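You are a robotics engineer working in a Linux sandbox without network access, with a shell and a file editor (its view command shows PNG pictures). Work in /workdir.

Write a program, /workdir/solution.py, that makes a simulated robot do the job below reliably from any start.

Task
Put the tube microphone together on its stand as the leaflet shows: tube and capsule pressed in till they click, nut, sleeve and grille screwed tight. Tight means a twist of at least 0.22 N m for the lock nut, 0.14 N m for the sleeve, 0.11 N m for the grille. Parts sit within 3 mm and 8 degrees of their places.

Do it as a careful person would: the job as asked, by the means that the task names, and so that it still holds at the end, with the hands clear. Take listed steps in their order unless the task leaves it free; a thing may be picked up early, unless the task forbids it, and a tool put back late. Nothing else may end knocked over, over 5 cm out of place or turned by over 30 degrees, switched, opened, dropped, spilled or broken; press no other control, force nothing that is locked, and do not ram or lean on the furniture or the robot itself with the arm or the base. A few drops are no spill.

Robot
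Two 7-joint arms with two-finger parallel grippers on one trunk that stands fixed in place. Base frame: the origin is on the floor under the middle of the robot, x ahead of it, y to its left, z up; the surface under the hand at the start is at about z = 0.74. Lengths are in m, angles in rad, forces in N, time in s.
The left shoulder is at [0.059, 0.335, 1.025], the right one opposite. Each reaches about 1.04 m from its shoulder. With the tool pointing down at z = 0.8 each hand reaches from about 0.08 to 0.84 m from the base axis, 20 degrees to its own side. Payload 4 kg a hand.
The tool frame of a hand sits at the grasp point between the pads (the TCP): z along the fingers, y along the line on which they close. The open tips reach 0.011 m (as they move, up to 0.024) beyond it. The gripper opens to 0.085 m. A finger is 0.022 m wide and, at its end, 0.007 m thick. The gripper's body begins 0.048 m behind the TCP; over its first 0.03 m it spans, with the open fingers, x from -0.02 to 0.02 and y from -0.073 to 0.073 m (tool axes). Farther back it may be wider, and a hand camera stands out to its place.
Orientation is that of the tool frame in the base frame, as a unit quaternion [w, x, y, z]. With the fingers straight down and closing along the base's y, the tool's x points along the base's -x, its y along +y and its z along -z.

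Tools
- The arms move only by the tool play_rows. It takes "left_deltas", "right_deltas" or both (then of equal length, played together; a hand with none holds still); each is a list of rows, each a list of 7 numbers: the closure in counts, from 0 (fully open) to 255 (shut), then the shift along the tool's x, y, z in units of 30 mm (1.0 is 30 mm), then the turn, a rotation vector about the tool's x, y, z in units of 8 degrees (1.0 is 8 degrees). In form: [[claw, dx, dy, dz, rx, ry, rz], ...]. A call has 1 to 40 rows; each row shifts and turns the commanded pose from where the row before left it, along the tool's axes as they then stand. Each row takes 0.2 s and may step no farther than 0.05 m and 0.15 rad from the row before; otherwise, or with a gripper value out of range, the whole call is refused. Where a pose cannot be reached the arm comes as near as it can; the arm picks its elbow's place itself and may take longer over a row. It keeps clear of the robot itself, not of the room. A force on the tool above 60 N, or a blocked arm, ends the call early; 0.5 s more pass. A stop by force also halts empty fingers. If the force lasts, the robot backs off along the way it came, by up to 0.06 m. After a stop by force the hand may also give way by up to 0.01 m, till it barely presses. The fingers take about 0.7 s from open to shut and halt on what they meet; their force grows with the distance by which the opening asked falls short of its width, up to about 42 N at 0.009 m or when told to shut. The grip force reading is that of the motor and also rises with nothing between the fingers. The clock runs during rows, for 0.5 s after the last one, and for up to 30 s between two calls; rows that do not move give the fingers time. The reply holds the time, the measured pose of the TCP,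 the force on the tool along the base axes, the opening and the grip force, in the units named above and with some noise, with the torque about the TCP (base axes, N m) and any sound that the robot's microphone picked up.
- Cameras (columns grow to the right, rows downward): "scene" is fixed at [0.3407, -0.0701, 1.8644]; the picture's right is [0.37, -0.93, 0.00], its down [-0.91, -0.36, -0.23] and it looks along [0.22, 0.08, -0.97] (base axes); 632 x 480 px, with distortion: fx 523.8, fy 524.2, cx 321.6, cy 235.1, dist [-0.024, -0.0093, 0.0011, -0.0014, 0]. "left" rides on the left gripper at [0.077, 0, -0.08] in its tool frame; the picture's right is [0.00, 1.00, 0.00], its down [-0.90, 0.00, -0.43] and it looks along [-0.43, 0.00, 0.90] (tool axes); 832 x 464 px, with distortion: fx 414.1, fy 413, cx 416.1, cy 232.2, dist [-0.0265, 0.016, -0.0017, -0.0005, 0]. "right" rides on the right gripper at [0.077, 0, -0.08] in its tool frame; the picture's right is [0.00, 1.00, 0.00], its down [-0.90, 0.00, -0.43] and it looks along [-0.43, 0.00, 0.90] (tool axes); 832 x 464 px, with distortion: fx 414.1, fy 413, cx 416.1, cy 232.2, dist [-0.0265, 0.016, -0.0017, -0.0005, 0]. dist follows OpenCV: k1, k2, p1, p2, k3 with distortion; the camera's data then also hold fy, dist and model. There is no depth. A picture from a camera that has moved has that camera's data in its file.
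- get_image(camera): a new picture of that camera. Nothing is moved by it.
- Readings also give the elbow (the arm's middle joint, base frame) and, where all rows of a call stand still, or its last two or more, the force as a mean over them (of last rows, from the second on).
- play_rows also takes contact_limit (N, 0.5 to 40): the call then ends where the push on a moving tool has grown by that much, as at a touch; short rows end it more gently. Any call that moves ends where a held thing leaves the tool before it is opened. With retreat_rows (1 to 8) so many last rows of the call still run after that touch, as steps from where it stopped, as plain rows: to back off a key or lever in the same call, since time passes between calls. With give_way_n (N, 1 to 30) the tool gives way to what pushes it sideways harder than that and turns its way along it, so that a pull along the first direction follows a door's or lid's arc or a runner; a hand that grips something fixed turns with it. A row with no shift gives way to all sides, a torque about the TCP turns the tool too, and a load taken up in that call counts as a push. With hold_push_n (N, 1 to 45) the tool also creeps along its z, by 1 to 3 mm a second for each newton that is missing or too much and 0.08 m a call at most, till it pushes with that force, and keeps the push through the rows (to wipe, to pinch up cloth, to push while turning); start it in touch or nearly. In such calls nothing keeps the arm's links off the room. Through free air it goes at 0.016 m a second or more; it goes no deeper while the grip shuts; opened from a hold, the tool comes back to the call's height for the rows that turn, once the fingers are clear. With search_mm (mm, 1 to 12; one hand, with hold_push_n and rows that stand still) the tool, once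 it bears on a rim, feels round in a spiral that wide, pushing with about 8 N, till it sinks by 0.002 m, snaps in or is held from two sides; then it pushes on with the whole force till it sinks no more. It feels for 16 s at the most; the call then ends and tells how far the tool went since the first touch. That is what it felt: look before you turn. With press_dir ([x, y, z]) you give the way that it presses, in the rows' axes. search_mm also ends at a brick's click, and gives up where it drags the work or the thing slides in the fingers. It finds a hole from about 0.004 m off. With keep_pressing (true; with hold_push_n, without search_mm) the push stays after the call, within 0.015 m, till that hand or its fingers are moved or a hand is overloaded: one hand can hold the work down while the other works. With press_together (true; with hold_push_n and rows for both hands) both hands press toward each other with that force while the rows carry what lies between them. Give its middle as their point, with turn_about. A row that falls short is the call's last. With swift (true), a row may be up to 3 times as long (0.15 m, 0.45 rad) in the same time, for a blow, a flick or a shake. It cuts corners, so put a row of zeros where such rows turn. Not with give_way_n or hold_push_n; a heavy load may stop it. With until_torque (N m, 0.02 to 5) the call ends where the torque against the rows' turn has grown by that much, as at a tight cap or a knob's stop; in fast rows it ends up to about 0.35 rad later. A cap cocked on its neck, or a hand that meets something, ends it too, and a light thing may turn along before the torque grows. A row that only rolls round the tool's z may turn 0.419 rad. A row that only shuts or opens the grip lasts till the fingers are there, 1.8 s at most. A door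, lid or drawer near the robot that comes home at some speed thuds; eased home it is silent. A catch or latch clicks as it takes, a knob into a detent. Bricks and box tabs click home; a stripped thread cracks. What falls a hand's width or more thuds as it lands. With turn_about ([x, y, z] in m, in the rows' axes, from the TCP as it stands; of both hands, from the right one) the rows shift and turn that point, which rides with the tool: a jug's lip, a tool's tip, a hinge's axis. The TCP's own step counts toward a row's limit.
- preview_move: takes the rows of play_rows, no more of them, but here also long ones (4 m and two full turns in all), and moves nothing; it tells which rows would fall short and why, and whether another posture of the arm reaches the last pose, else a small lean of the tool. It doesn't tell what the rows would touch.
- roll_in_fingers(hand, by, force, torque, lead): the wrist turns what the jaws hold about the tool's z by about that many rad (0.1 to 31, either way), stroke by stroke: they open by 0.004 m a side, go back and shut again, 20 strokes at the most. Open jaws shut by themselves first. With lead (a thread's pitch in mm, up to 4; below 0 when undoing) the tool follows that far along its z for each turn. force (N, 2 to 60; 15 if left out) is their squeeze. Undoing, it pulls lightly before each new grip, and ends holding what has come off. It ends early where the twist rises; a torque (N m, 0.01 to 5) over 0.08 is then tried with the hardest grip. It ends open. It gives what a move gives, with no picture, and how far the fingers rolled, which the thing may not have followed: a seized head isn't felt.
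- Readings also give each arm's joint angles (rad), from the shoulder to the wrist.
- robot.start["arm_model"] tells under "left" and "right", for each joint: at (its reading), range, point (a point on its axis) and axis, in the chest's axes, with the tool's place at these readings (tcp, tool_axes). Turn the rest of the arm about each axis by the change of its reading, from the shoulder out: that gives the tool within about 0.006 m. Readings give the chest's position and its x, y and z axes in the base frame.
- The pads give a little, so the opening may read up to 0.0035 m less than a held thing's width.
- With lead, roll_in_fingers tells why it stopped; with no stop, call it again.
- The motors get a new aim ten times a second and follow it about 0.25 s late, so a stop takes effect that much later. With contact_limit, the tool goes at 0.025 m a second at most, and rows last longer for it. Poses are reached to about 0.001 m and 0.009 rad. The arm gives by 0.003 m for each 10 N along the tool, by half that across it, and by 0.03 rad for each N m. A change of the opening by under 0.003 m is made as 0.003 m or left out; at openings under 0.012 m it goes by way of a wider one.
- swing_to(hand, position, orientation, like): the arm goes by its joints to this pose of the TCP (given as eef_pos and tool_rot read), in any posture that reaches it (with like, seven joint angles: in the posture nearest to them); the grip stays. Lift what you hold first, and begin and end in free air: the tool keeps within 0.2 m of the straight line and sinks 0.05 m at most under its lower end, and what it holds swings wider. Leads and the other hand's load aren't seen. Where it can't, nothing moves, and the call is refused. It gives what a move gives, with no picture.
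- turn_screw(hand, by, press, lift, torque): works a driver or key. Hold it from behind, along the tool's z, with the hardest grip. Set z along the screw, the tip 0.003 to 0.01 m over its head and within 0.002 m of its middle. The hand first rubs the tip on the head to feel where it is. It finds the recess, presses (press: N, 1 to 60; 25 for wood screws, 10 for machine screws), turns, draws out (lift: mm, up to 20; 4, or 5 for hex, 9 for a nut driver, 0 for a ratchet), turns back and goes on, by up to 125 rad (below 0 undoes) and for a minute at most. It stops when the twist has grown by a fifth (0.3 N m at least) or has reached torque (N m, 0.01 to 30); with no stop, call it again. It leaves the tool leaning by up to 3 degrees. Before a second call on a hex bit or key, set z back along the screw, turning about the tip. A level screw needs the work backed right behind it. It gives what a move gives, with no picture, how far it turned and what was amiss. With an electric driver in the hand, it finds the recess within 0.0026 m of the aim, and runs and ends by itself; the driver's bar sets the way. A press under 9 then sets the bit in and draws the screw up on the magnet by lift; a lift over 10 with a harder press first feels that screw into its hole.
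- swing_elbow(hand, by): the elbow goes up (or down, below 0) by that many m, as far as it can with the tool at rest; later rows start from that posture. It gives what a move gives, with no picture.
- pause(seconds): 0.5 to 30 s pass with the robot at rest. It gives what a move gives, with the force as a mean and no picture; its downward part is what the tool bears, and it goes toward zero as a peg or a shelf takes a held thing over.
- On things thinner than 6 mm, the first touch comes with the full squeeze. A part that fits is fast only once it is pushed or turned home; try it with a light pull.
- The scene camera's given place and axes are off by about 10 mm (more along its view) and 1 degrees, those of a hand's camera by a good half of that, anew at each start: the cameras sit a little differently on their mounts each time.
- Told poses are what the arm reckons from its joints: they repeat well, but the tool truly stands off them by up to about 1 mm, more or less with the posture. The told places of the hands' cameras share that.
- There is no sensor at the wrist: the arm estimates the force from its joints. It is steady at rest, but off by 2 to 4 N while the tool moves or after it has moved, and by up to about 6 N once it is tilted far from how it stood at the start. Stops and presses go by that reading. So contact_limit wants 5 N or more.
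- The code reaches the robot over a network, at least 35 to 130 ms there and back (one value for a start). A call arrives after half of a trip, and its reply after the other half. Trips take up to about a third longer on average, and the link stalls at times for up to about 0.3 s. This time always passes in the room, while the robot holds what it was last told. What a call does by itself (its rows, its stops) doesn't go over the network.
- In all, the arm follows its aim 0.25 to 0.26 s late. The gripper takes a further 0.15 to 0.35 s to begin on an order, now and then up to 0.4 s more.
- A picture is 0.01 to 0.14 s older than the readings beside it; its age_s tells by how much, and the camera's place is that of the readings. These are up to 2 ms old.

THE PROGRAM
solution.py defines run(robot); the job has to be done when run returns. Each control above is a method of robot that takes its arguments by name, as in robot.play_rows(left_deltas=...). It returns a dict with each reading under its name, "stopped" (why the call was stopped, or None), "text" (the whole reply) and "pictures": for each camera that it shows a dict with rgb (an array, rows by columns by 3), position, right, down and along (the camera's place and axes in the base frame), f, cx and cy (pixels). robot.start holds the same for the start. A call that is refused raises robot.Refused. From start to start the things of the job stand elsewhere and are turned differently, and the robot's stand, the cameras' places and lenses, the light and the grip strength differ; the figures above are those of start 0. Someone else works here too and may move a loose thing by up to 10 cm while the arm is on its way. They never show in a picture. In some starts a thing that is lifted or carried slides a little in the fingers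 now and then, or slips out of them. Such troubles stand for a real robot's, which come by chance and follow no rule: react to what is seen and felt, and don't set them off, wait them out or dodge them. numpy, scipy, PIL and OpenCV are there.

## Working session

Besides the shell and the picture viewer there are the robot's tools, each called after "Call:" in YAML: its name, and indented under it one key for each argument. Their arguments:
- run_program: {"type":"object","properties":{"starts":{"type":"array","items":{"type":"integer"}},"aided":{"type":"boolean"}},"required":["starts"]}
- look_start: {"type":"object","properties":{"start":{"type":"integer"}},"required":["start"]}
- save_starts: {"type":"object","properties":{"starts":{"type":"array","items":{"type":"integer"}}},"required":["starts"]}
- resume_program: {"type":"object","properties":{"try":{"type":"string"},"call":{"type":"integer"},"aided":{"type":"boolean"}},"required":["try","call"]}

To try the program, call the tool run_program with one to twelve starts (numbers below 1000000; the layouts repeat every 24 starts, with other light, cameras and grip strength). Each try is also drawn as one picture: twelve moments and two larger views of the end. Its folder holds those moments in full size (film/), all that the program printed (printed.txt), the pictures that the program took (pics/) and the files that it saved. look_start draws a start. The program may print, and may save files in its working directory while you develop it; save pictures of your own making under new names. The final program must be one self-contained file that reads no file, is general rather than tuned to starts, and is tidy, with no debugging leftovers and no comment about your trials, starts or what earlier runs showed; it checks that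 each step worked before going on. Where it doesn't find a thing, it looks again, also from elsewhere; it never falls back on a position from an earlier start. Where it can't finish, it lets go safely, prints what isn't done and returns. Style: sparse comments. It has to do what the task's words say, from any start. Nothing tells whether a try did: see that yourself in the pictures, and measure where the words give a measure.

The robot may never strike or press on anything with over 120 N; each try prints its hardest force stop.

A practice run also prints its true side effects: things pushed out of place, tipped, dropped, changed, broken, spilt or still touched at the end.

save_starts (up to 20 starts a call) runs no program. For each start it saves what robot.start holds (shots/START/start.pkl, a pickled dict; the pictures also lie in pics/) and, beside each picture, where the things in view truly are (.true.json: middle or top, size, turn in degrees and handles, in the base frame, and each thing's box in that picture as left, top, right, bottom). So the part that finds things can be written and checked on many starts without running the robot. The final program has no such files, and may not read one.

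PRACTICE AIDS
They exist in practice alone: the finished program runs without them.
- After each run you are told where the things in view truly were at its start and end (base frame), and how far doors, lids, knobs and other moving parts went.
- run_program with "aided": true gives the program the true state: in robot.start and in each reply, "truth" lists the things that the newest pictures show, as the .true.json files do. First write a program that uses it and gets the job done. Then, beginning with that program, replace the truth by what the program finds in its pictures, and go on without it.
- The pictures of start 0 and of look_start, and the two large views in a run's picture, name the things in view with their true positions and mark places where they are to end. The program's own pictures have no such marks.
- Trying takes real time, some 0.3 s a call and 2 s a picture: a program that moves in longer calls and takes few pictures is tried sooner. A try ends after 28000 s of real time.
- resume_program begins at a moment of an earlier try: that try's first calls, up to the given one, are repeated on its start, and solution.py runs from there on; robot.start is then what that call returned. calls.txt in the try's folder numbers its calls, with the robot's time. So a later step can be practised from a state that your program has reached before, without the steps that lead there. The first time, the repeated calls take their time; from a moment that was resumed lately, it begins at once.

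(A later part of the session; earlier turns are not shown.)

View /workdir/runs/046_start744/film.png

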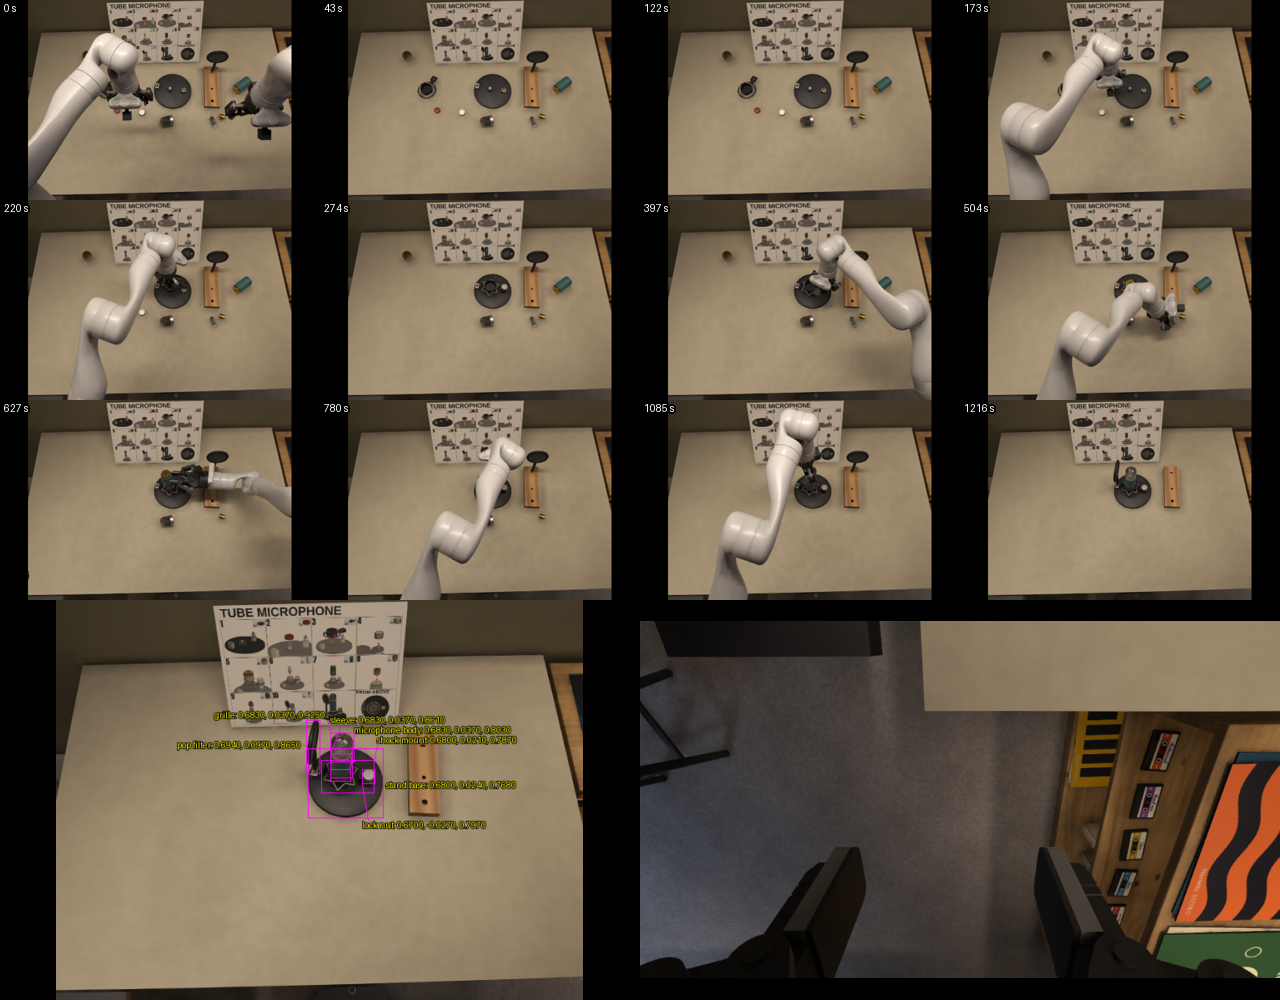

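```bash
cd /workdir; cp -r src dev/src_bak_1231_0140; cat src/10_geom.py src/40_arm.py
```

```text
"""Puts the tube microphone together on its stand, in the order of the leaflet."""
import collections
import contextlib
import copy
import itertools

import cv2
import numpy as np
from scipy.spatial.transform import Rotation

MM = 0.001
DEG = np.pi / 180
TABLE = 0.74
HANDS = ("left", "right")
X, Y, Z = np.eye(3)


class Trouble(Exception):
    """A step did not go as planned."""


class Unreachable(Trouble):
    """An arm has no way to a pose."""


# ---------------------------------------------------------------- geometry

def norm(v):
    return np.linalg.norm(v, axis=-1)


def unit(v):
    v = np.asarray(v, float)
    return v / np.maximum(norm(v)[..., None], 1e-12)


def turn(vector):
    return Rotation.from_rotvec(vector).as_matrix()


def turn_of(matrix):
    return Rotation.from_matrix(matrix).as_rotvec()


def frame(place=(0, 0, 0), axes=np.eye(3)):
    pose = np.eye(4)
    pose[:3, :3], pose[:3, 3] = axes, place
    return pose


def spin(axis, angle):
    return frame(axes=turn(axis * angle))


def inv(pose):
    return frame(-pose[:3, :3].T @ pose[:3, 3], pose[:3, :3].T)


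def apply(pose, points):
    return np.asarray(points) @ pose[:3, :3].T + pose[:3, 3]


def shifted(pose, by):
    return frame(pose[:3, 3] + by, pose[:3, :3])


def apart(a, b):
    """Distance and angle between two poses."""
    return norm(a[:3, 3] - b[:3, 3]), norm(turn_of(a[:3, :3].T @ b[:3, :3]))


def nudge(step):
    return frame(step[:3], turn(step[3:]))


def part_way(a, b, share):
    change = inv(a) @ b
    return a @ nudge(share * np.r_[change[:3, 3], turn_of(change[:3, :3])])


def heading(v):
    return np.arctan2(v[1], v[0])


class Solids:
    """Boxes and cylinders; a row holds the middle, the axes, the half sizes and whether it is round."""

    def __init__(self, rows=()):
        self.rows = np.reshape(rows, (-1, 16))
        self.middle, self.half = self.rows[:, :3], self.rows[:, 12:15]
        self.axes, self.round = self.rows[:, 3:12].reshape(-1, 3, 3), self.rows[:, 15] > 0

    @staticmethod
    def one(pose, half, is_round=False):
        return Solids(np.r_[pose[:3, 3], pose[:3, :3].ravel(), half, is_round])

    def __add__(self, other):
        return Solids(np.vstack([self.rows, other.rows]))

    def at(self, pose):
        return Solids(np.c_[apply(pose, self.middle), (pose[:3, :3] @ self.axes).reshape(-1, 9), self.rows[:, 12:]])

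    def local(self, points):
        return (points[None] - self.middle[:, None]) @ self.axes

    def distance(self, points):
        flat = points.reshape(-1, 3)
        best = np.full(len(flat), 1.0)
        for middle, axes, half, is_round in zip(self.middle, self.axes, self.half, self.round):
            q = np.abs((flat - middle) @ axes)
            if is_round:
                q[:, 0], q[:, 1] = np.hypot(q[:, 0], q[:, 1]), -1
            q -= half
            out = np.maximum(q, 0)
            deep = np.minimum(np.maximum(np.maximum(q[:, 0], q[:, 1]), q[:, 2]), 0)
            best = np.minimum(best, np.sqrt(np.einsum("ij,ij->i", out, out)) + deep)
        return best.reshape(points.shape[:-1])

    def hide(self, points, eye, grow=0.0):
        """Which points have a solid between them and the eye."""
        if not len(self.rows) or not len(points):
            return np.zeros(len(points), bool)
        start = self.local(points)
        way = self.local(eye[None]) - start + 1e-12
        half = np.maximum(self.half + grow, 1e-5)[:, None]
        t0, t1 = (-half - start) / way, (half - start) / way
        enter, leave = np.minimum(t0, t1).max(2), np.maximum(t0, t1).min(2)
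        a, b = (way[..., :2] ** 2).sum(2), (way * start)[..., :2].sum(2)
        root = b * b - a * ((start[..., :2] ** 2).sum(2) - half[..., 0] ** 2)
        width = np.sqrt(np.maximum(root, 0))
        enter = np.where(self.round[:, None], np.maximum(enter, (-b - width) / a), enter)
        leave = np.where(self.round[:, None], np.minimum(leave, (-b + width) / a), leave)
        return (np.maximum(enter, 0) < np.minimum(leave, 1)).any(0)


# ---------------------------------------------------------------- arms

OPEN = 0.085
CAMERA = frame((0.077, 0, -0.08), turn(Y * -25.5 * DEG) @ turn(Z * 90 * DEG))
DOWN = turn(Y * np.pi)
ROOM = (Solids.one(frame((0, 0, 0.6)), (0.14, 0.38, 0.34))            # the trunk
        + Solids.one(frame((1.4, 0, 1)), (0.41, 2, 1))                 # the wall, at its nearest
        + Solids.one(frame((1.4, 0, 1.6)), (0.46, 2, 0.51))            # the panels on it
        + Solids.one(frame((0.7, -1.1, 0.45)), (0.6, 0.5, 0.5)))       # the shelf beside the table


def rotations(axis, angle):
    k = np.cross(np.eye(3), axis)
    angle = np.asarray(angle)[..., None, None]
    return np.eye(3) + np.sin(angle) * k + (1 - np.cos(angle)) * (k @ k)


def times(matrix, vector):
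    return (matrix @ np.asarray(vector)[..., None])[..., 0]


def dot(a, b):
    return (a * b).sum(-1)


def wrapped(angle):
    return (angle + np.pi) % (2 * np.pi) - np.pi


def angle_about(axis, a, b):
    return np.arctan2(dot(np.cross(a, b), axis), dot(a, b) - dot(a, axis) * dot(b, axis))


def angle_giving(m, axis, u, value, sign):
    """The turn of u about the axis after which its dot product with m has the value."""
    fixed = dot(m, axis) * dot(u, axis)
    a, b = dot(m, u) - fixed, dot(m, np.cross(axis, u))
    ratio = (value - fixed) / np.hypot(a, b)
    return wrapped(np.arctan2(b, a) + sign * np.arccos(np.where(np.abs(ratio) <= 1, ratio, np.nan)))


class Chain:
    """Kinematics of one arm."""
    SWIVELS = np.repeat(np.linspace(-2.1, 2.1, 15), 2)
    FLIPS = np.tile([1, -1], 15)

    def __init__(self, start, side):
        model = start["arm_model"][side]
        moved = frame(start["chest position"], turn(turn_of(np.array(start["chest axes"]).T)))
        self.points, self.axes, self.limits = np.zeros((7, 3)), np.zeros((7, 3)), np.array(model["range"])
        for j, (point, axis, angle) in enumerate(zip(model["point"], unit(model["axis"]), model["at"])):
            self.points[j], self.axes[j] = apply(moved, point), moved[:3, :3] @ axis
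            moved = moved @ frame(point) @ spin(axis, -angle) @ frame(-np.array(point))
        self.tool = moved @ frame(model["tcp"], turn(turn_of(np.array(model["tool_axes"]).T)))
        self.shoulder = self.points[0] + self.axes[0] * dot(self.points[1] - self.points[0], self.axes[0])
        self.wrist = apply(inv(self.tool), self.points[5])

    def forward(self, q):
        """Tool poses and joint places for postures."""
        axes, shift, joints = np.eye(3), np.zeros(q.shape[:-1] + (3,)), []
        for j in range(7):
            joints.append(times(axes, self.points[j]) + shift)
            axes = axes @ rotations(self.axes[j], q[..., j])
            shift = joints[-1] - times(axes, self.points[j])
        tool = np.zeros(q.shape[:-1] + (4, 4))
        tool[..., :3, :3], tool[..., :3, 3] = axes @ self.tool[:3, :3], times(axes, self.tool[:3, 3]) + shift
        tool[..., 3, 3] = 1
        return tool, np.stack(joints, -2)

    def inverse(self, tools):
        """For each tool pose one posture for each elbow swivel and wrist flip; nan where there is none."""
        p, a = self.points, self.axes
        aim = (times(tools[..., :3, :3], self.wrist) + tools[..., :3, 3] - self.shoulder)[..., None, :]
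        swivel = rotations(a[2], self.SWIVELS)
        fore, upper = p[5] - p[3], p[3] - p[2] - times(swivel.swapaxes(1, 2), self.shoulder - p[2])
        q4 = angle_giving(upper, a[3], fore, (dot(aim, aim) - dot(fore, fore) - dot(upper, upper)) / 2, 1)
        elbow = swivel @ rotations(a[3], q4)
        reach = times(elbow, fore) + times(swivel, upper)
        q2 = angle_giving(Z, a[1], reach, aim[..., 2], np.sign(a[1, 1]))
        q1 = angle_about(a[0], times(rotations(a[1], q2), reach), aim)
        arm = rotations(a[0], q1) @ rotations(a[1], q2) @ elbow
        rest = arm.swapaxes(-1, -2) @ (tools[..., None, :3, :3] @ self.tool[:3, :3].T)
        last = times(rest, a[6])
        q6 = angle_giving(a[4], a[5], a[6], dot(last, a[4]), self.FLIPS)
        q5 = angle_about(a[4], times(rotations(a[5], q6), a[6]), last)
        roll = (rotations(a[4], q5) @ rotations(a[5], q6)).swapaxes(-1, -2) @ rest
        q7 = angle_about(a[6], a[5], times(roll, a[5]))
        return np.stack(np.broadcast_arrays(q1, q2, self.SWIVELS, q4, q5, q6, q7), -1)

    def bent(self, q, places):
        """Postures near the given ones that bring the TCP to the places."""
        for _ in range(6):
            tools = self.forward(q[:, None] + np.vstack([np.zeros(7), 1e-4 * np.eye(7)]))[0][..., :3, 3]
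            slope = (tools[:, 1:] - tools[:, :1]) / 1e-4
            pull = np.linalg.solve(slope.swapaxes(1, 2) @ slope + 1e-3 * np.eye(3), (places - tools[:, 0])[..., None])
            q = np.clip(q + np.clip((slope @ pull)[..., 0], -0.4, 0.4), *(self.limits + [0.15, -0.15]).T)
        return q

    def strain(self, q):
        """How awkward postures are: near a limit, stretched out or with the wrist in line."""
        room = np.minimum(q - self.limits[:, 0], self.limits[:, 1] - q)
        cost = (np.maximum(0.5 - room, 0) ** 2).sum(-1) * 8 + 0.15 * q[..., 2] ** 2
        cost += 3 * np.maximum(0.8 - q[..., 3], 0) + 2 * np.maximum(0.3 - np.abs(q[..., 5]), 0)
        return np.where(room.min(-1) > 0.13, cost, np.inf)


def gripper_balls(width):
    """Balls (x, y, z, radius) that cover the gripper with its camera; the first 24 are the pads."""
    half, tip = width / MM / 2, fingertip(width) / MM
    balls = [(x, side * (half + 3.5), tip - z, 3.5) for side in (1, -1) for x in (-7.5, 0, 7.5) for z in (3.5, 11, 20, 32)]
    for side in (1, -1):
        balls += [(0, side * (half + 8), tip - z, 8.5) for z in (22, 32)]
        balls += [(x, side * (half + 13), tip - 47, 12) for x in (-5, 5)]
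        balls += [(0, side * (half + 22), tip - 58, 16), (0, side * (half / 2 + 32), -68, 22), (0, side * 26, -68, 23)]
        balls += [(62, side * 22, -160, 40)]
    balls += [(0, 0, -70, 24), (0, 0, -104, 44), (0, 0, -135, 46), (85, 0, -92, 32), (70, 0, -125, 32)]
    balls += [(0, 0, z, 54) for z in (-175, -220, -265, -310)]
    return np.array(balls) * MM


def spread_over(tools, balls):
    return np.einsum("...ij,nj->...ni", tools[..., :3, :3], balls[:, :3]) + tools[..., None, :3, 3]


def link(a, b, radius):
    along = unit(b - a)
    across = unit(np.cross(along, np.eye(3)[np.abs(along).argmin()]))
    pose = frame((a + b) / 2, np.array([across, np.cross(along, across), along]).T)
    return Solids.one(pose, (radius, radius, norm(b - a) / 2 + radius * 0.8), True)


def between(a, b, step):
    return np.linspace(a, b, int(np.abs(b - a).max() / step) + 2)


class Hand:
    """One arm with its gripper and camera. Poses are in the frame in which its pictures are told."""

    def __init__(self, robot, side):
        self.robot, self.side, self.reading = robot, side, robot.start
        self.chain = Chain(robot.start, side)
        self.mount, self.table, self.offsets = np.eye(4), None, []
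        self.asked, self.sounds = OPEN, ""
        self.cargo, self.grasp, self.load = None, None, np.zeros((0, 4))
        self.held, self.gripped, self.down = None, None, None
        self.note_offset(robot.start["pictures"][side])
        self.other, self.aim, self.doubt = None, self.told(), 1

    def note_offset(self, picture):
        self.offsets.append(picture["position"] - apply(self.told(), CAMERA[:3, 3]))

    def read(self, name):
        return np.array(self.reading[f"{self.side}_{name}"])

    def told(self):
        return frame(self.read("eef_pos"), Rotation.from_quat(np.roll(self.read("tool_rot"), -1)).as_matrix())

    @property
    def pose(self):
        return shifted(self.told(), np.mean(self.offsets, 0))

    @property
    def posture(self):
        return self.read("joint angles")

    @property
    def width(self):
        return float(np.clip(self.read("gripper_width"), 0, OPEN))

    def call(self, control, **arguments):
        try:
            self.reading = self.other.reading = getattr(self.robot, control)(**arguments)
        except self.robot.Refused as refusal:
            raise Trouble(f"{control} was refused: {refusal}") from None
        self.sounds = self.other.sounds = f"{self.sounds}{self.reading.get('heard') or ''}"
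        return self.reading

    def take(self, name, grasp, pose):
        """Notes that the fingers have shut on a part with this pose; they bring it to their middle."""
        self.cargo, self.grasp, self.held = name, grasp, inv(self.pose) @ pose
        self.held[1, 3] -= apply(self.held, PARTS[name].middle)[1]
        self.gripped, self.down = self.held, -self.pose[2, :3]
        points = SHAPES[name].points
        points = points[np.unique(np.round(points / 0.02), axis=0, return_index=True)[1]]
        self.load = np.c_[apply(self.held, points), np.full(len(points), 4 * MM)]

    def holds(self, width):
        return self.read("gripper_force") > 1.2 and abs(self.width + MM - width) < 4.5 * MM

    def let_go(self, opening):
        self.cargo, self.load = None, np.zeros((0, 4))
        self.grip(opening)

    def solids(self):
        joints, pose, half = self.chain.forward(self.posture)[1], self.pose, self.width / 2
        tip = fingertip(self.width)
        hand = Solids.one(frame((0, 0, -0.063)), (0.02, half / 2 + 0.052, 0.015))
        hand += Solids.one(frame((0.065, 0, -0.15)), (0.04, 0.05, 0.045))
        for side in (1, -1):
            hand += Solids.one(frame((0, side * (half + 0.0035), tip - 0.0188)), (0.011, 0.0035, 0.0188))
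            hand += Solids.one(frame((0, side * (half + 0.008), tip - 0.027)), (0.008, 0.007, 0.014))
            hand += Solids.one(frame((0, side * (half + 0.018), tip - 0.052)), (0.016, 0.019, 0.014))
        arm = link(joints[1], joints[3], 0.06) + link(joints[3], joints[5], 0.05)
        return hand.at(pose) + arm + link(joints[5], apply(pose, (0, 0, -0.115)), 0.046)

    def camera_solid(self):
        return Solids.one(self.pose @ frame((0.085, 0, -0.092)), (0.025, 0.025, 0.025))

    # ------------------------------------------------------------ planning

    def arm_gap(self, joints, solids):
        """Least distance of upper arm and forearm from the solids, the other shoulder and the table."""
        solids += Solids.one(frame(self.other.chain.shoulder + 0.1 * Z), (0.11, 0.11, 0.22), True)
        shares = np.linspace(0, 1, 6)[:, None]
        elbow = joints[..., None, 3, :]
        points = np.concatenate([elbow + (joints[..., None, 1, :] - elbow) * shares[:4],
                                 elbow + (joints[..., None, 5, :] - elbow) * shares], -2)
        return np.minimum(solids.distance(points), points[..., 2] - TABLE - 0.01).min(-1) - 0.06

    def gap(self, q, solids):
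        """Least distance of arm, gripper and load from the solids and from what may lie on the table."""
        tools, joints = self.chain.forward(q)
        balls = np.vstack([gripper_balls(self.width)[::-1][:30], gripper_balls(self.width)[:24:4], self.load])
        points = spread_over(tools, balls)
        hand = np.minimum(solids.distance(points), points[..., 2] - TABLE - 0.005) - balls[:, 3]
        return np.minimum(hand.min(-1), self.arm_gap(joints, solids))

    def rate(self, paths, solids):
        """Cost of each straight path of tool poses, and the best posture in which to start it."""
        q = self.chain.inverse(paths)
        cost = self.chain.strain(q).max(1)
        jump = np.nan_to_num(np.abs(np.diff(q, axis=1)).max((1, 3), initial=0), nan=9)
        cost += np.where(jump < 1.0, jump, np.inf) + 0.06 * np.nan_to_num(np.abs(q[:, 0] - self.posture)).sum(-1)
        order = np.argsort(cost, axis=1)[:, :5]
        cost = np.take_along_axis(cost, order, 1)
        q = np.take_along_axis(q, order[:, None, :, None], 2).swapaxes(1, 2)
        live = np.isfinite(cost)
        gap = self.arm_gap(self.chain.forward(q[live][:, [0, -1]])[1], solids).min(1)
        cost[live] += np.where(gap > 0.015, 25 * np.maximum(0.06 - gap, 0), np.inf)
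        best = cost.argmin(1)
        return cost[np.arange(len(cost)), best], q[np.arange(len(cost)), best, 0]

    def route(self, goal, solids):
        """Postures from here to the goal between which the joints can go straight."""
        ends = np.array([self.posture, goal])
        near_ends = self.gap(ends, solids) - 0.003

        def free(a, b):
            q = between(a, b, 0.04)
            away = np.abs(q[:, None] - ends).max(2)
            return (self.gap(q, solids) > np.minimum((near_ends + 0.04 * away).min(1), 0.025)).all()

        def shortened(path):
            short, at = [], 0
            while at < len(path) - 1:
                at = next(j for j in range(len(path) - 1, at, -1) if j == at + 1 or free(path[at], path[j]))
                short.append(path[at])
            return short

        if free(*ends):
            return [goal]
        shares = np.array([0.06, 0.28, 0.5, 0.72, 0.94])[:, None]
        a, b = self.chain.forward(ends)[0][:, :3, 3]
        for lift, back in sorted(itertools.product((0, 0.025, 0.05, 0.08, 0.12, 0.18), (0, 0.06, 0.12)), key=sum):
            places = a + (b - a) * shares + Z * lift - X * back * np.sin(np.pi * shares)
            path = [ends[0], *self.chain.bent(ends[0] + (ends[1] - ends[0]) * shares, places), goal]
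            if all(map(free, path, path[1:])):
                return shortened(path)
        chance = np.random.default_rng(0)
        trees = [[[ends[0]]], [[ends[1]]]]
        for k in range(1500):
            own, far = trees[k % 2], trees[1 - k % 2]
            wish = ends[0] + (ends[1] - ends[0]) * chance.uniform(-0.1, 1.1, 7) + chance.normal(0, 0.3 + k / 1500, 7)
            wish = np.clip(wish - np.eye(7)[1] * chance.uniform(0, 0.4), *(self.chain.limits + [0.2, -0.2]).T)
            branch = min(own, key=lambda path: norm(path[-1] - wish))
            wish = branch[-1] + (wish - branch[-1]) * min(1, chance.uniform(0.3, 2) / norm(wish - branch[-1]))
            if not free(branch[-1], wish):
                continue
            own.append(branch + [wish])
            meeting = min(far, key=lambda path: norm(path[-1] - wish))
            if free(wish, meeting[-1]):
                return shortened((own[-1] + meeting[::-1])[::-1 if k % 2 else 1])
        raise Unreachable(f"no free way for the {self.side} arm")

    # ------------------------------------------------------------ moving

    def swing(self, tools, postures):
        """To the last of the poses by the joints; where that is refused, halfway and on, or through all of them."""
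        pose, half = tools[-1], len(tools) // 2
        place = pose[:3, 3] - np.mean(self.offsets, 0)
        try:
            reply = self.call("swing_to", hand=self.side, position=place.tolist(), like=postures[-1].tolist(),
                              orientation=np.roll(Rotation.from_matrix(pose[:3, :3]).as_quat(), 1).tolist())
        except Trouble:
            if half < 4:
                return self.move(pose)
            self.swing(tools[:half + 1], postures[:half + 1])
            return self.swing(tools[half:], postures[half:])
        self.aim, self.doubt = frame(place, pose[:3, :3]), 0
        if reply["stopped"]:
            self.lose_aim()
            raise Trouble(f"the {self.side} arm was stopped: {reply['stopped']}")

    def travel(self, pose, posture, solids):
        """Goes by the joints, in legs that each keep the tool near a straight line."""
        corners = [self.posture] + self.route(posture, solids)
        for a, b in zip(corners, corners[1:]):
            q = between(a, b, 0.05)
            tools = self.chain.forward(q)[0]
            if b is corners[-1]:
                tools[-1] = pose
            at = 0
            while at < len(q) - 1:
                to = next(j for j in range(len(q) - 1, at, -1) if self.near_line(tools[at:j + 1, :3, 3]))
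                self.swing(tools[at:to + 1], q[at:to + 1])
                at = to

    @staticmethod
    def near_line(points):
        stray = norm(points - np.linspace(points[0], points[-1], len(points))).max()
        return stray < 0.15 and points[:, 2].min() > points[[0, -1], 2].min() - 0.03

    def lose_aim(self):
        self.aim, self.doubt = self.told(), 0.5

    def play(self, steps, widths=None, **options):
        """Plays steps (shift and turn, in the tool's axes) and keeps track of the pose that is commanded."""
        widths = np.clip(widths or [self.asked] * len(steps), 0, OPEN)
        rows = np.c_[np.round(255 * (1 - widths / OPEN)), np.array(steps) / np.repeat([0.03, 8 * DEG], 3)]
        reply = self.call("play_rows", **{f"{self.side}_deltas": (rows.round(6) + 0).tolist()}, **options)
        self.asked = widths[-1]
        for step in steps:
            self.aim = self.aim @ nudge(step)
        astray = apart(self.aim, self.told())[0] > 3 * MM
        if reply["stopped"] or "hold_push_n" in options or astray and self.doubt > 0.4:
            self.lose_aim()
        elif np.any(steps) and not astray:
            self.aim = part_way(self.aim, self.told(), self.doubt)
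            self.doubt /= 1 + self.doubt
        return reply

    def steps_to(self, goal, step):
        here = shifted(self.aim, np.mean(self.offsets, 0))
        way, twist = goal[:3, 3] - here[:3, 3], turn_of(here[:3, :3].T @ goal[:3, :3])
        count = int(np.clip(np.ceil(max(norm(way) / step, norm(twist) / 0.1)), 1, 38))
        return [np.r_[way @ here[:3, :3] @ turn(twist * k / count), twist] / count for k in range(count)]

    def slide(self, goal, step=0.02, **options):
        """Straight to a pose; tells why it was stopped, if it was."""
        return self.play(self.steps_to(goal, step), **options)["stopped"]

    def sink(self, depth, limit, sway=0.0):
        """Lowers the commanded pose, swaying it round on the way, and keeps track of it even if the tool cannot follow."""
        rows = np.arange(int(np.clip(np.ceil(depth / MM), 1, 38)) + 1)
        path = np.c_[sway * np.cos(rows), sway * np.sin(rows), -depth * rows / rows[-1]]
        path[[0, -1], :2], self.doubt = 0, 0
        self.play([np.r_[step @ self.aim[:3, :3], 0, 0, 0] for step in np.diff(path, axis=0)], contact_limit=limit)

    def move(self, goal, step=0.02, within=3 * MM):
        """Straight to a pose through free air."""
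        off, askew = apart(self.pose, goal)
        if off < min(within, MM) and askew < 0.015:
            return
        stopped, aim = self.slide(goal, step, contact_limit=10), goal
        for _ in range(4):
            if stopped or apart(self.pose, goal)[0] < within:
                break
            aim = shifted(aim, 0.4 * np.clip(goal[:3, 3] - self.pose[:3, 3], -2 * MM, 2 * MM))
            stopped = self.slide(aim, contact_limit=10)
        off, askew = apart(self.pose, goal)
        if stopped:
            raise Trouble(f"the {self.side} hand did not get to its place: {stopped}")
        if off > max(within, 3 * MM) or askew > 0.05:
            raise Unreachable(f"the {self.side} hand cannot reach its place")

    def grip(self, width):
        if abs(np.clip(width, 0, OPEN) - self.asked) > 0.3 * MM or width > self.width + 3 * MM:
            for _ in range(2):  # a bounce on the pads or a late start ends the call early
                stopped = self.play([np.zeros(6)], [width])["stopped"]
                if not stopped and (abs(self.width - self.asked) < 2 * MM or self.read("gripper_force") > 1.2):
                    break

    def picture(self):
        picture = self.robot.get_image(camera=self.side)["pictures"][self.side]
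        self.note_offset(picture)
        return View(picture, self.mount, self.solids() + self.other.solids() + self.other.camera_solid(), self.table)
```

```bash
cd /workdir; cat src/20_shapes.py src/35_find.py
```

```text
# ---------------------------------------------------------------- shapes of the things (sizes in mm)

class Shape:
    """Sharp edges, curved skin, coloured spots and solids of a thing in its own frame."""

    def __init__(self, step=2.0, contrast=1.0):
        self.step, self.contrast = step, contrast
        self.edges, self.skin, self.spots = np.zeros((0, 6)), np.zeros((0, 6)), np.zeros((0, 7))
        self.solids, self.hull = Solids(), Solids()

    @property
    def points(self):
        return np.vstack([self.edges, self.skin])[:, :3]

    def _add(self, name, points, ways, at, *extra):
        rows = np.c_[apply(at, points.reshape(-1, 3) * MM), ways.reshape(-1, 3) @ at[:3, :3].T]
        rows = np.c_[rows, np.tile(extra, (len(rows), 1))]
        setattr(self, name, np.vstack([getattr(self, name), rows]))
        return self

    def join(self, other, at):
        for name in ("edges", "skin", "spots"):
            rows = getattr(other, name)
            rows = np.c_[apply(at, rows[:, :3]), rows[:, 3:6] @ at[:3, :3].T, rows[:, 6:]]
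            setattr(self, name, np.vstack([getattr(self, name), rows]))
        self.solids += other.solids.at(at)
        self.hull += other.hull.at(at)
        return self

    def squeezed(self, way, share):
        """The shape pressed together along a direction."""
        shape, change = Shape(self.step, self.contrast), np.eye(3) - (1 - min(share, 1)) * np.outer(way, way)
        shape.edges, shape.skin = (np.c_[rows[:, :3] @ change, rows[:, 3:]] for rows in (self.edges, self.skin))
        shape.solids = self.solids
        return shape

    def _along(self, a, b, step=None):
        a, b = np.array(a, float), np.array(b, float)
        count = max(1, round(norm(b - a) / (step or self.step)))
        return a + (np.arange(count)[:, None] + 0.5) / count * (b - a)

    def _round(self, count):
        angle = np.arange(count) * 2 * np.pi / count
        return np.c_[np.cos(angle), np.sin(angle), np.zeros(count)]

    def solid(self, middle, half, is_round=False, at=np.eye(4), opaque=True):
        piece = Solids.one(at @ frame(np.array(middle) * MM), np.array(half) * MM, is_round)
        self.hull += piece
        if opaque:
            self.solids += piece
        return self

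    def circle(self, r, z, at=np.eye(4)):
        out = self._round(max(12, round(2 * np.pi * r / self.step)))
        return self._add("edges", out * r + Z * z, np.cross(Z, out), at)

    def line(self, *corners, at=np.eye(4)):
        for a, b in zip(corners, corners[1:]):
            points = self._along(a, b)
            self._add("edges", points, np.tile(unit(np.subtract(b, a)), (len(points), 1)), at)
        return self

    def rectangle(self, x0, x1, y, z, at=np.eye(4)):
        return self.line((x0, -y, z), (x1, -y, z), (x1, y, z), (x0, y, z), (x0, -y, z), at=at)

    def turned(self, *profile, at=np.eye(4), colour=None, outline=True):
        """The surface swept by a profile of (r, z) points that runs with the outside to its right."""
        for a, b in zip(profile, profile[1:]):
            dr, dz = unit(np.subtract(b, a))
            for r, z in self._along(a, b) if outline and abs(dz) > 0.05 else ():
                out = self._round(60)
                self._add("skin", out * r + Z * z, out * dz - Z * dr, at)
            for r, z in self._along(a, b, 2 * self.step) if colour is not None else ():
                out = self._round(max(4, round(np.pi * r / self.step)))
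                self._add("spots", out * r + Z * z, out * dz - Z * dr, at, colour)
        return self

    def rod(self, r, z0, z1, at=np.eye(4), colour=None, rims=(0, 1), opaque=True):
        for k in rims:
            self.circle(r, (z0, z1)[k], at)
        self.turned((r, z0), (r, z1), at=at, colour=colour)
        return self.solid((0, 0, (z0 + z1) / 2), (r, r, (z1 - z0) / 2), True, at, opaque)

    def face(self, r0, r1, z, colour, at=np.eye(4)):
        """A flat ring; it faces up where r0 > r1."""
        return self.turned((r0, z), (r1, z), at=at, colour=colour)

    def stripe(self, a, b, normal, colour, at=np.eye(4)):
        points = self._along(a, b, 2 * self.step)
        return self._add("spots", points, np.tile(normal, (len(points), 1)), at, colour)

    def block(self, x0, x1, y, z0, z1, at=np.eye(4), colour=None):
        self.rectangle(x0, x1, y, z0, at).rectangle(x0, x1, y, z1, at)
        for a, b in itertools.product((x0, x1), (-y, y)):
            self.line((a, b, z0), (a, b, z1), at=at)
        if colour is not None:
            for a in self._along([x0], [x1], 2 * self.step)[:, 0]:
                self.stripe((a, -y, z1), (a, y, z1), Z, colour, at)
        return self.solid(((x0 + x1) / 2, 0, (z0 + z1) / 2), ((x1 - x0) / 2, y, (z1 - z0) / 2), at=at)

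    def star(self, outer, inner, half):
        """Cords that zigzag between six outer and six inner points, each given as (r, z)."""
        corners = [turn(Z * k * 30 * DEG) @ np.insert((inner, outer)[k % 2], 1, 0) for k in range(13)]
        for a, b in zip(corners, corners[1:]):
            aside = unit(np.cross(Z, b - a)) * half
            self.line(a + aside, b + aside).line(a - aside, b - aside)
        return self

    def bend(self, r, z, radius, first, last, at=np.eye(4), colour=None, step=9):
        """A rounded rim: an arc about (r, z), swept round the axis."""
        angle = np.linspace(first, last, round((last - first) / step) + 1) * DEG
        count = max(24, round(2 * np.pi * (r + radius) / self.step))
        out = self._round(count)
        for k, a in enumerate(angle):
            normal = (out * np.cos(a) + Z * np.sin(a)) @ turn(Z * k * 2.4)
            self._add("skin", (out * r + Z * z) @ turn(Z * k * 2.4) + normal * radius, normal, at)
        profile = np.c_[r + radius * np.cos(angle), z + radius * np.sin(angle)][::5]
        return self.turned(*profile, at=at, colour=colour, outline=False)


def beside(x):
    return frame((x * MM, 0, 0))


BLACK, GREY, BRASS, TEAL, RED, WOOD, PALE, MIRROR, BARE = range(9)
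POST, SOCKET, DISC = 65, -61, 13
SCREEN = frame((0, 0, 0.1657), turn(Y * 90 * DEG))
BOARD = spin(Y, -63 * DEG)
DRAWING = BOARD @ frame((0.046, -0.154, 0))
CUP = (Shape().rod(26.8, 0, 25.2, colour=BLACK).circle(25.2, 25.2).face(26, 0, 25.2, BLACK).face(0, 26, 0, BLACK)
       .bend(41.8, 2.7, 2.8, -180, 180, colour=BLACK))
EYE = (Shape().block(POST - 12.7, POST + 12.7, 12.8, 0, 11.5, colour=BLACK).rectangle(POST - 5.9, POST + 5.9, 5.9, 11.5)
       .rectangle(POST - 5.9, POST + 5.9, 5.9, 0).block(41, POST - 12.7, 6.7, 0, 11.5).star((42.1, 5.4), (27.9, 12.1), 1.13))
GAUZE = (Shape(3).bend(42.9, 0, 4.1, -180, 180, step=6).face(40, 0, 1, BLACK).face(0, 40, -1, BLACK)
         .solid((0, 0, 0), (44, 44, 1), True))
STEM = Shape(3).block(-3, 3, 6.1, 0, 41).rod(6.2, 41, 120, colour=BLACK, rims=(0,))
SHOULDER = Shape(0.6).circle(6.2, 41).solid((0, 0, 80), (6.2, 6.2, 39), True)
NUT_HOLE = Shape(0.8).circle(4.3, 0)
# Of the parts that are not round: the round piece, its place and its greatest slant, and the rest.
PIECES = {"mount": (CUP, np.eye(4), 60, EYE), "filter": (GAUZE, SCREEN, 90, STEM)}

SHAPES = {
    "base": Shape(2.5).rod(89.8, 1.5, 9.3, beside(DISC))
    .turned((86, 12), (0, 16), at=beside(DISC), colour=BLACK, outline=False)
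    .solid((DISC, 0, 6), (87.5, 87.5, 6), True).solid((DISC, 0, 8), (84, 84, 8), True, opaque=False)
    .rod(15.1, 16.2, 24.6).rod(6.15, 25, 33.7, rims=(1,))
    .rod(10, 14.5, 36, beside(POST)).block(POST - 5, POST + 5, 5, 36, 45.4).rod(3.6, 45.4, 56, beside(POST), rims=(1,))
    .block(SOCKET - 7.7, SOCKET + 7.7, 11.7, 15.3, 39).rectangle(SOCKET - 3.6, SOCKET + 3.6, 6.7, 39),
    "ring": Shape(1.5).rod(14.35, 0.4, 8.9, colour=RED).circle(7.4, 9.8).circle(7.4, 0.2)
    .face(14, 7.4, 10, RED).face(7.4, 14, 0, RED).solid((0, 0, 5), (13, 13, 5), True),
    "mount": Shape().join(CUP, np.eye(4)).join(EYE, np.eye(4)).solid((0, 0, 4.5), (45, 45, 4.5), True, opaque=False),
    "nut": Shape(1.5).rod(13.9, 0.5, 16, colour=MIRROR, rims=(0,)).circle(13.05, 17.7).circle(4.3, 0)
    .face(12, 0, 17.7, MIRROR).face(5, 13, 0, MIRROR).solid((0, 0, 16.5), (13, 13, 1.2), True),
    "body": Shape().rod(23.05, 1.55, 29.45).rod(23.05, 29.45, 33.1, colour=BLACK, rims=(1,))
    .rod(23.05, 33.1, 35.55, rims=(1,)).rod(19.6, 37.2, 43.5, colour=BRASS).circle(18.15, 45.5)
    .circle(6.85, 45.5).face(18, 7, 46, BRASS).face(0, 21, 0, MIRROR).solid((0, 0, 22.7), (17.5, 17.5, 22.7), True),
    "tube": Shape(1.2, 0.55).rod(5.2, 0, 14, rims=(), opaque=False).rod(10.45, 9, 43.2, rims=(0,), opaque=False)
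    .rod(6.05, 14.6, 38.6, colour=GREY, rims=()).rod(8.9, 14.15, 15.1, rims=()).rod(8.9, 38.15, 39.1, rims=())
    .circle(8.9, 14.65).circle(8.9, 38.6).turned((10, 44.8), (7.9, 51.7), colour=GREY).circle(10, 44.8).circle(7.9, 51.7)
    .solid((0, 0, 45.8), (9.4, 9.4, 1), True).solid((0, 0, 48.2), (7.9, 7.9, 3.5), True)
    .solid((0, 0, 51), (7, 7, 6), True, opaque=False),
    "sleeve": Shape().rod(22.95, 0.1, 76.95, colour=TEAL).circle(20.3, 0).rod(19.8, 78.2, 84.2, colour=BRASS, rims=(0,))
    .circle(18.2, 86).circle(4.85, 86).face(18, 5, 86, BRASS).face(0, 19, 0, BLACK)
    .solid((0, 0, 82), (17.5, 17.5, 4), True),
    "capsule": Shape(1.2).rod(3.7, 0.5, 6, rims=(0,)).rod(11.95, 7.95, 19.65, colour=BRASS)
    .rod(11.95, 19.65, 22.4, rims=(1,)).rod(11.95, 22.4, 27.6, colour=BRASS, rims=(1,)).circle(10.9, 29).circle(9.77, 29)
    .face(4, 11, 6, BRASS).face(11, 0, 29, BRASS).solid((0, 0, 17.5), (10.6, 10.6, 11.5), True),
    "grille": Shape().rod(23, 0.1, 12.2).circle(20.3, 0.1).rod(22.7, 12.2, 39.7, colour=GREY, rims=())
    .bend(4.5, 39.7, 18.2, 0, 90, colour=GREY).face(0, 19, 0, BLACK).solid((0, 0, 46), (17, 17, 7), True)
    .solid((0, 0, 50), (14, 14, 8), True, opaque=False),
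    "filter": Shape(3).join(STEM, np.eye(4)).join(GAUZE, SCREEN).solid((0, 0, 0), (47, 47, 4), True, SCREEN, opaque=False),
    "holder": Shape(4).block(-175, 35, 35, 0, 24, colour=WOOD).circle(6.8, 24, beside(-148))
    .circle(4.7, 24, beside(-85)),
    "leaflet": Shape(8).block(0, 297, 210, -4, 0, BOARD, PALE).solid((148.5, 0, -86), (148.5, 210, 86), at=BOARD)
    .rectangle(96, 185, 202, 0, BOARD).rectangle(7, 274, 101, 0, BOARD).line((7, 0, 0), (274, 0, 0), at=BOARD)
    .stripe((-10, -210, 0), (-10, 210, 0), Z, BARE).stripe((-30, -210, 0), (-30, 210, 0), Z, BARE)
    .stripe((-50, -210, 0), (-50, 210, 0), Z, BARE).circle(35, 0, DRAWING).face(34, 2, 0, BLACK, DRAWING),
}


def fingertip(width):
    """How far the tips reach beyond the TCP at an opening."""
    return 0.05715 * np.sqrt(1 - ((width / 2 - 0.005) / 0.05715) ** 2) - 0.0322


def pads(width):
    """The finger pads in the tool frame."""
    shape, tip = Shape(1.5), fingertip(width) / MM
    for side in (1, -1):
        inner, outer, root = side * (width / MM / 2 + 0.3), side * (width / MM / 2 + 6.7), tip - 37.5
        shape.line((11, outer, tip - 16), (11, outer, tip - 5)).line((11, inner, root), (11, outer, root))
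        shape.line((-11, inner, root + 3), (-11, inner, tip - 5)).line((-6, inner, tip), (6, inner, tip))
        shape.stripe((11, (inner + outer) / 2, root), (11, (inner + outer) / 2, tip - 5), X, BLACK)
    return shape



# ---------------------------------------------------------------- finding things on the table

TABLE_TOP = np.array([0.6, 0.1, TABLE]), 1.0  # a level top that things may lie on: its middle and its radius
OFF_TABLE = sum((Solids.one(frame((x, y, TABLE)), (1, 1, 0.4))
                 for x, y in ((1.945, 0.1), (-0.74, 0.1), (0.6, 1.69), (0.6, -1.48))), Solids())
PERCHED = 0.05, 2 * MM  # how far the tilt and the height of a thing that is not flat on the table may be off


def table_points(step, height):
    x, y = np.meshgrid(np.arange(0.27, 1.0, step), np.arange(-0.47, 0.68, step), indexing="ij")
    return np.stack([x, y, np.full_like(x, height)], -1).reshape(-1, 3)


def blobs(colour, radius, height, views, screens, hulls=Solids(), top=TABLE_TOP, count=8):
    """The free places on a top where the views agree best on a patch of a colour."""
    step, (middle, reach) = float(np.clip(radius / 3, 0.004, 0.012)), top
    points = table_points(step, middle[2] + height)
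    found = [view.looks_like(colour, points) for view in views]
    live = np.flatnonzero((np.max(found, 0) > 0.3) & (norm(points - middle) < reach))
    live = live[hulls.distance(points[live]) > 0]
    total, seen = np.zeros(len(points)), np.full(len(points), 0.3)
    for view, values in zip(views, found):
        eye = view.pose[:3, 3]
        behind = eye + (points[live] - eye) * (eye[2] - middle[2] - 4 * MM) / (eye[2] - middle[2] - height)
        keep = live[view.visible(behind, Solids(), screens, 5 * MM)]
        total[keep] += values[keep]
        seen[keep] += 1
    evidence = blur(((total / seen) ** 2).reshape(len(np.unique(points[:, 0])), -1), 0.6 * radius / step).ravel()
    places = []
    while len(places) < count and evidence.max() > 0.02:
        places.append(points[evidence.argmax()])
        evidence[norm(points - places[-1]) < 1.5 * radius + 0.01] = 0
    return places


def colour_scores(view, shape, pose, shifts, others, most=120):
    """For each shift of the pose, how many of the shape's visible spots have their colour; and their count."""
    eye = apply(inv(pose), view.pose[:3, 3])
    sight, normal = unit(eye - shape.spots[:, :3]), shape.spots[:, 3:6]
    shows_ceiling = (2 * dot(sight, normal)[:, None] * normal - sight) @ pose[2, :3] > 0.5
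    spots = shape.spots[(dot(sight, normal) > 0.25) & (shows_ceiling | (shape.spots[:, 6] != MIRROR))]
    pick, share = sample(len(spots), most)
    spots = spots[pick]
    points = apply(pose, spots[:, :3])
    keep = view.visible(points, shape.solids.at(pose), others)
    total = np.zeros(len(shifts))
    for colour in np.unique(spots[keep, 6]):
        found = view.looks_like(int(colour), points[keep][spots[keep, 6] == colour] + shifts[:, None])
        shows_hand = colour == MIRROR and norm(eye) < 0.215
        total += np.maximum(found, 0.8 * shows_hand).sum(1)
    return total * share, len(keep) * share


def colour_match(shape, pose, views, others, shifts=np.zeros((1, 3))):
    sums, counts = zip(*(colour_scores(view, shape, pose, shifts, others) for view in views))
    return (sum(sums) + 1) / (sum(counts) + 4)


def absent(shape, pose, views, others):
    """Whether the views have a thing's place in plain sight, without its colours."""
    sums, counts = zip(*(colour_scores(view, shape, pose, np.zeros((1, 3)), others) for view in views))
    return sum(counts) > 20 and sum(sums)[0] < 0.3 * sum(counts)


def extent(shape):
    """The middle of a shape and how far it reaches from there."""
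    middle = (shape.points.min(0) + shape.points.max(0)) / 2
    return middle, norm(shape.points - middle).max()


def yaws(pose, point, reach, step):
    return turned_about(pose, point, grid(reach, step, [[1.0]])[:, 0]) if reach else [pose]


class Sighting:
    """A pose of a thing, and how well the edges and the colours in the pictures agree with it."""

    def __init__(self, pose, support, colour):
        self.pose, self.support, self.colour, self.score = pose, support, colour, support * colour
        self.credible, self.sure = self.score > 0.07, self.score > 0.13

    def doubted(self, share):
        return Sighting(self.pose, share * self.support, self.colour)


UNSEEN = Sighting(None, 0, 0)


def best_of(sightings):
    return max(sightings, key=lambda sighting: sighting.score)


def settle(shape, pose, views, others, swing, reach=5 * MM, tilt=1e-4, rise=2e-4, count=3):
    """Fits a thing that rests near a pose."""
    (middle, size), sightings = extent(shape), []
    spread = (0.004, 0.004, rise, tilt, tilt, 0.08 if swing else 1e-4)
    poses = yaws(pose, apply(pose, middle), swing, min(4 * MM / size, 7 * DEG))
    for pose, _ in peaks(shape, poses, views, grid(reach, max(reach / 8, MM)), others, max(reach / (4 * MM), 1.5), count=count):
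        pose, support = refine(shape, pose, views, spread, frame(apply(pose, middle)), others, (4, 3, 2, 1.5, 1.5))
        sightings.append(Sighting(pose, support, colour_match(shape, pose, views, others)[0]))
    return best_of(sightings)


def slanted(name, place, views, others, propped):
    """Fits a part that rests at any slant about over a place, on the table or propped on something."""
    shape, (core, at, most, rest) = SHAPES[name], PIECES.get(name, (SHAPES[name], np.eye(4), 165, None))
    middle, poses, sightings = extent(core)[0], [], [UNSEEN]
    place = np.r_[place[:2], TABLE]
    views = [view for view in views if view.inside(view.pixels(place), -40)] or views
    for tilt in np.arange(15, most + 1, 15) * DEG:
        tipped = spin(Y, tilt) @ frame(-middle)
        poses += turned_about(shifted(tipped, place - Z * apply(tipped, core.points)[:, 2].min()), place, ROUND)
    shifts = np.vstack([grid(0.024, 0.004) + Z * rise * MM for rise in ((0, 8, 16, 24) if propped else (0,))])
    spread = (3e-3, 3e-3, 3e-3, 0.1, 0.1, 0.1)
    for pose, _ in peaks(core, poses, views, shifts, others, 4, count=8):
        pose = refine(core, pose, views, spread, frame(apply(pose, middle)), others, (7, 5, 4, 3))[0]
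        if rest:
            turns = pose @ spins(np.arange(120) * 3 * DEG) @ inv(at)
            pose = seek(rest, turns, views, np.zeros((1, 3)), others + core.solids.at(pose), 3, 400)[0]
            leans = [pose @ at @ frame(axes=turn(lean)) @ inv(at) for lean in grid(15 * DEG, 3 * DEG)]
            pose = seek(shape, leans, views, grid(4 * MM, 2 * MM, (X, Y, Z)), others, 2)[0]
        pose, support = refine(shape, pose, views, spread, frame(apply(pose @ at, middle)), others, (4, 3, 2, 1.5, 1.5))
        points = apply(pose, shape.points)
        if -6 * MM < points[:, 2].min() - TABLE < (0.04 if propped else 6 * MM) and OFF_TABLE.distance(points).min() > -0.02:
            sightings.append(Sighting(pose, support, colour_match(shape, pose, views, others)[0]))
    return best_of(sightings).doubted(0.75)


def filter_guesses(pose, view, others, likely):
    """Poses of the held filter: its rim tells where the screen is, the stem's shoulder how it has swung about there."""
    rolled, guesses = pose @ spins(grid(7, 0.5, [[DEG]])[:, 0]) @ SCREEN, []
    for screen, _ in peaks(GAUZE, rolled, [view], grid(12 * MM, 0.6 * MM, view.tool[:3, [0, 2]].T), others, 3, 300, 6):
        about = frame(screen[:3, 3], view.tool[:3, :3])
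        swung = [about @ spin(Y, angle) @ inv(about) @ screen @ inv(SCREEN) for angle in grid(12, 0.3, [[DEG]])]
        edges = np.array([edge_scores(view, SHOULDER, guess, np.zeros((1, 3)), others, 1.5)[0][0] for guess in swung])
        guesses.append(swung[((3 + np.maximum(edges, 0)) * [*map(likely, swung)]).argmax()])
    return guesses


def tube_profiles(pose, view, along):
    """Along a lying tube: how light and how streaky its core is, and what lines run beside and across the core."""
    axis, across = pose[:3, 2], np.arange(-12, 12.1, 0.5)
    side = unit(np.cross(axis, view.pose[:3, 3] - pose[:3, 3]))
    points = pose[:3, 3] + (along[:, None, None] * axis + across[:, None] * side) * MM
    grey, core = np.log(lookup(view.rgb, view.pixels(points)) + 4).mean(2), abs(across) <= 5
    streaks = cv2.GaussianBlur(grey, (0, 0), sigmaX=0.5, sigmaY=3)
    streaks = abs(np.roll(streaks, 2, 1) + np.roll(streaks, -2, 1) - 2 * streaks)
    lines = sum(abs(np.gradient(np.gradient(grey, axis=k), axis=k)) for k in (0, 1))
    bars = abs(np.gradient(cv2.GaussianBlur(grey, (0, 0), sigmaX=2, sigmaY=0.5), axis=0))
    return (np.percentile(grey[:, core], 30, axis=1), np.log(np.median(streaks[:, core], 1) + 0.004),
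            np.log(lines[:, abs(abs(across) - 8.8) < 1.8].mean(1) + 1e-4),
            np.log(np.median(bars[:, abs(across) <= 8], 1) + 0.004))


def tube_way_round(pose, views):
    """The lying tube's pose, shifted and turned end for end so that pins, plate and dome are where the views have them."""
    middle, along = apply(pose, Z * 26 * MM), np.arange(-24, 76.1, 0.5)
    views = [view for view in views if abs(dot(unit(view.pose[:3, 3] - middle), pose[:3, 2])) < 0.5]
    if not views:
        return pose
    light, pins, glass, bars = np.mean([tube_profiles(pose, view, along) for view in views], 0)
    # Each cue is greater over the first stretch of the tube than over the second (mm from the ends of the pins).
    cues = ((light, (8, 13.5), (15.5, 21)), (light, (52.5, 56), (46, 51)), (0.5 * light, (1, 13), (46, 51)),
            (0.7 * pins, (1, 9), (-9, -2)), (0.7 * pins, (9, 13), (39.5, 43)),
            (0.8 * glass, (46, 52), (1, 7)), (0.7 * glass, (40, 52), (57, 64)),
            (0.4 * bars, (13.5, 15.5), (17, 24)), (0.3 * bars, (37.5, 39.5), (29, 36)))

    def likeness(guess):
        way, shift = guess
        at = along[::way] - shift
        return sum(cue[(at >= a) & (at <= b)].mean() - cue[(at >= c) & (at <= d)].mean() for cue, (a, b), (c, d) in cues)

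    way, shift = max(itertools.product((1, -1), np.arange(-11, 11.1, 0.5)), key=likeness)
    return turned_about(pose, middle, [np.pi * (way < 0)])[0] @ frame(Z * shift * MM)


def nut_way_round(pose, views):
    """The nut's pose, turned end for end if the views show its hole at the other end."""
    def holed(end):
        facing = [view for view in views if dot(unit(end[:3, 3] - view.pose[:3, 3]), end[:3, 2]) > 0.35
                  and len(view.outline(NUT_HOLE, end)[0]) > 8]
        return max((refine(NUT_HOLE, end, [view], (6e-4, 6e-4, 6e-4, 0, 0, 0))[1] for view in facing), default=0.06)

    return max(pose, pose @ PARTS["nut"].flipped, key=holed)


def hunt(shape, rest, turns, views, others, hulls, patch, top):
    """Looks all over a top for a thing in a rest pose, by the colour that it then shows from above."""
    (middle, size), play = extent(shape), () if top is TABLE_TOP else PERCHED
    upper = shape.spots[shape.spots[:, 3:6] @ rest[2, :3] > 0.3]
    colour = np.bincount(upper[:, 6].astype(int)).argmax()
    height = min(apply(rest, upper[upper[:, 6] == colour, :3])[:, 2].mean(), 0.03 if size > 0.1 else 0.1)
    found, core = [UNSEEN], (shape.spots[::5, :3] + middle) / 2
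    for place in blobs(colour, patch, height, views, others, hulls, top):
        near = [view for view in views if view.inside(view.pixels(place), -40)] or views
        centred, tried = shifted(rest, np.r_[place[:2] - apply(rest, middle)[:2], top[0][2]]), []
        for pose in turned_about(centred, place, ROUND if turns else [0]):
            for reach in (0.6 * size, 0.15 * size):
                shifts = grid(reach, reach / 4)
                match = colour_match(shape, pose, near, others, shifts)
                pose = shifted(pose, shifts[(match - 0.2 * norm(shifts)).argmax()])
            tried.append((match.max(), pose))
        best = max(match for match, _ in tried)
        if best < max(0.3, 0.7 * best_of(found).colour):
            continue
        step, scored = 0.02 * size + 0.5 * MM, []
        for match, pose in tried:
            if match > 0.8 * best:
                poses = yaws(pose, apply(pose, middle), 5 * DEG if turns and size > 0.05 else 0, 5 * DEG)
                pose, score = seek(shape, poses, near, grid((12 if size > 0.2 else 6) * step, step), others, 1.5 + 10 * size)
                scored.append((score * match, pose))
        scored.sort(key=lambda row: -row[0])
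        sightings = [settle(shape, pose, near, others, 7 * DEG * turns, 5 * MM, *play, count=1) for _, pose in scored[:3]]
        found += [sighting for sighting in sightings if hulls.distance(apply(sighting.pose, core)).min() > -2 * MM]
    return best_of(found).doubted(0.6 if play else 1)
```

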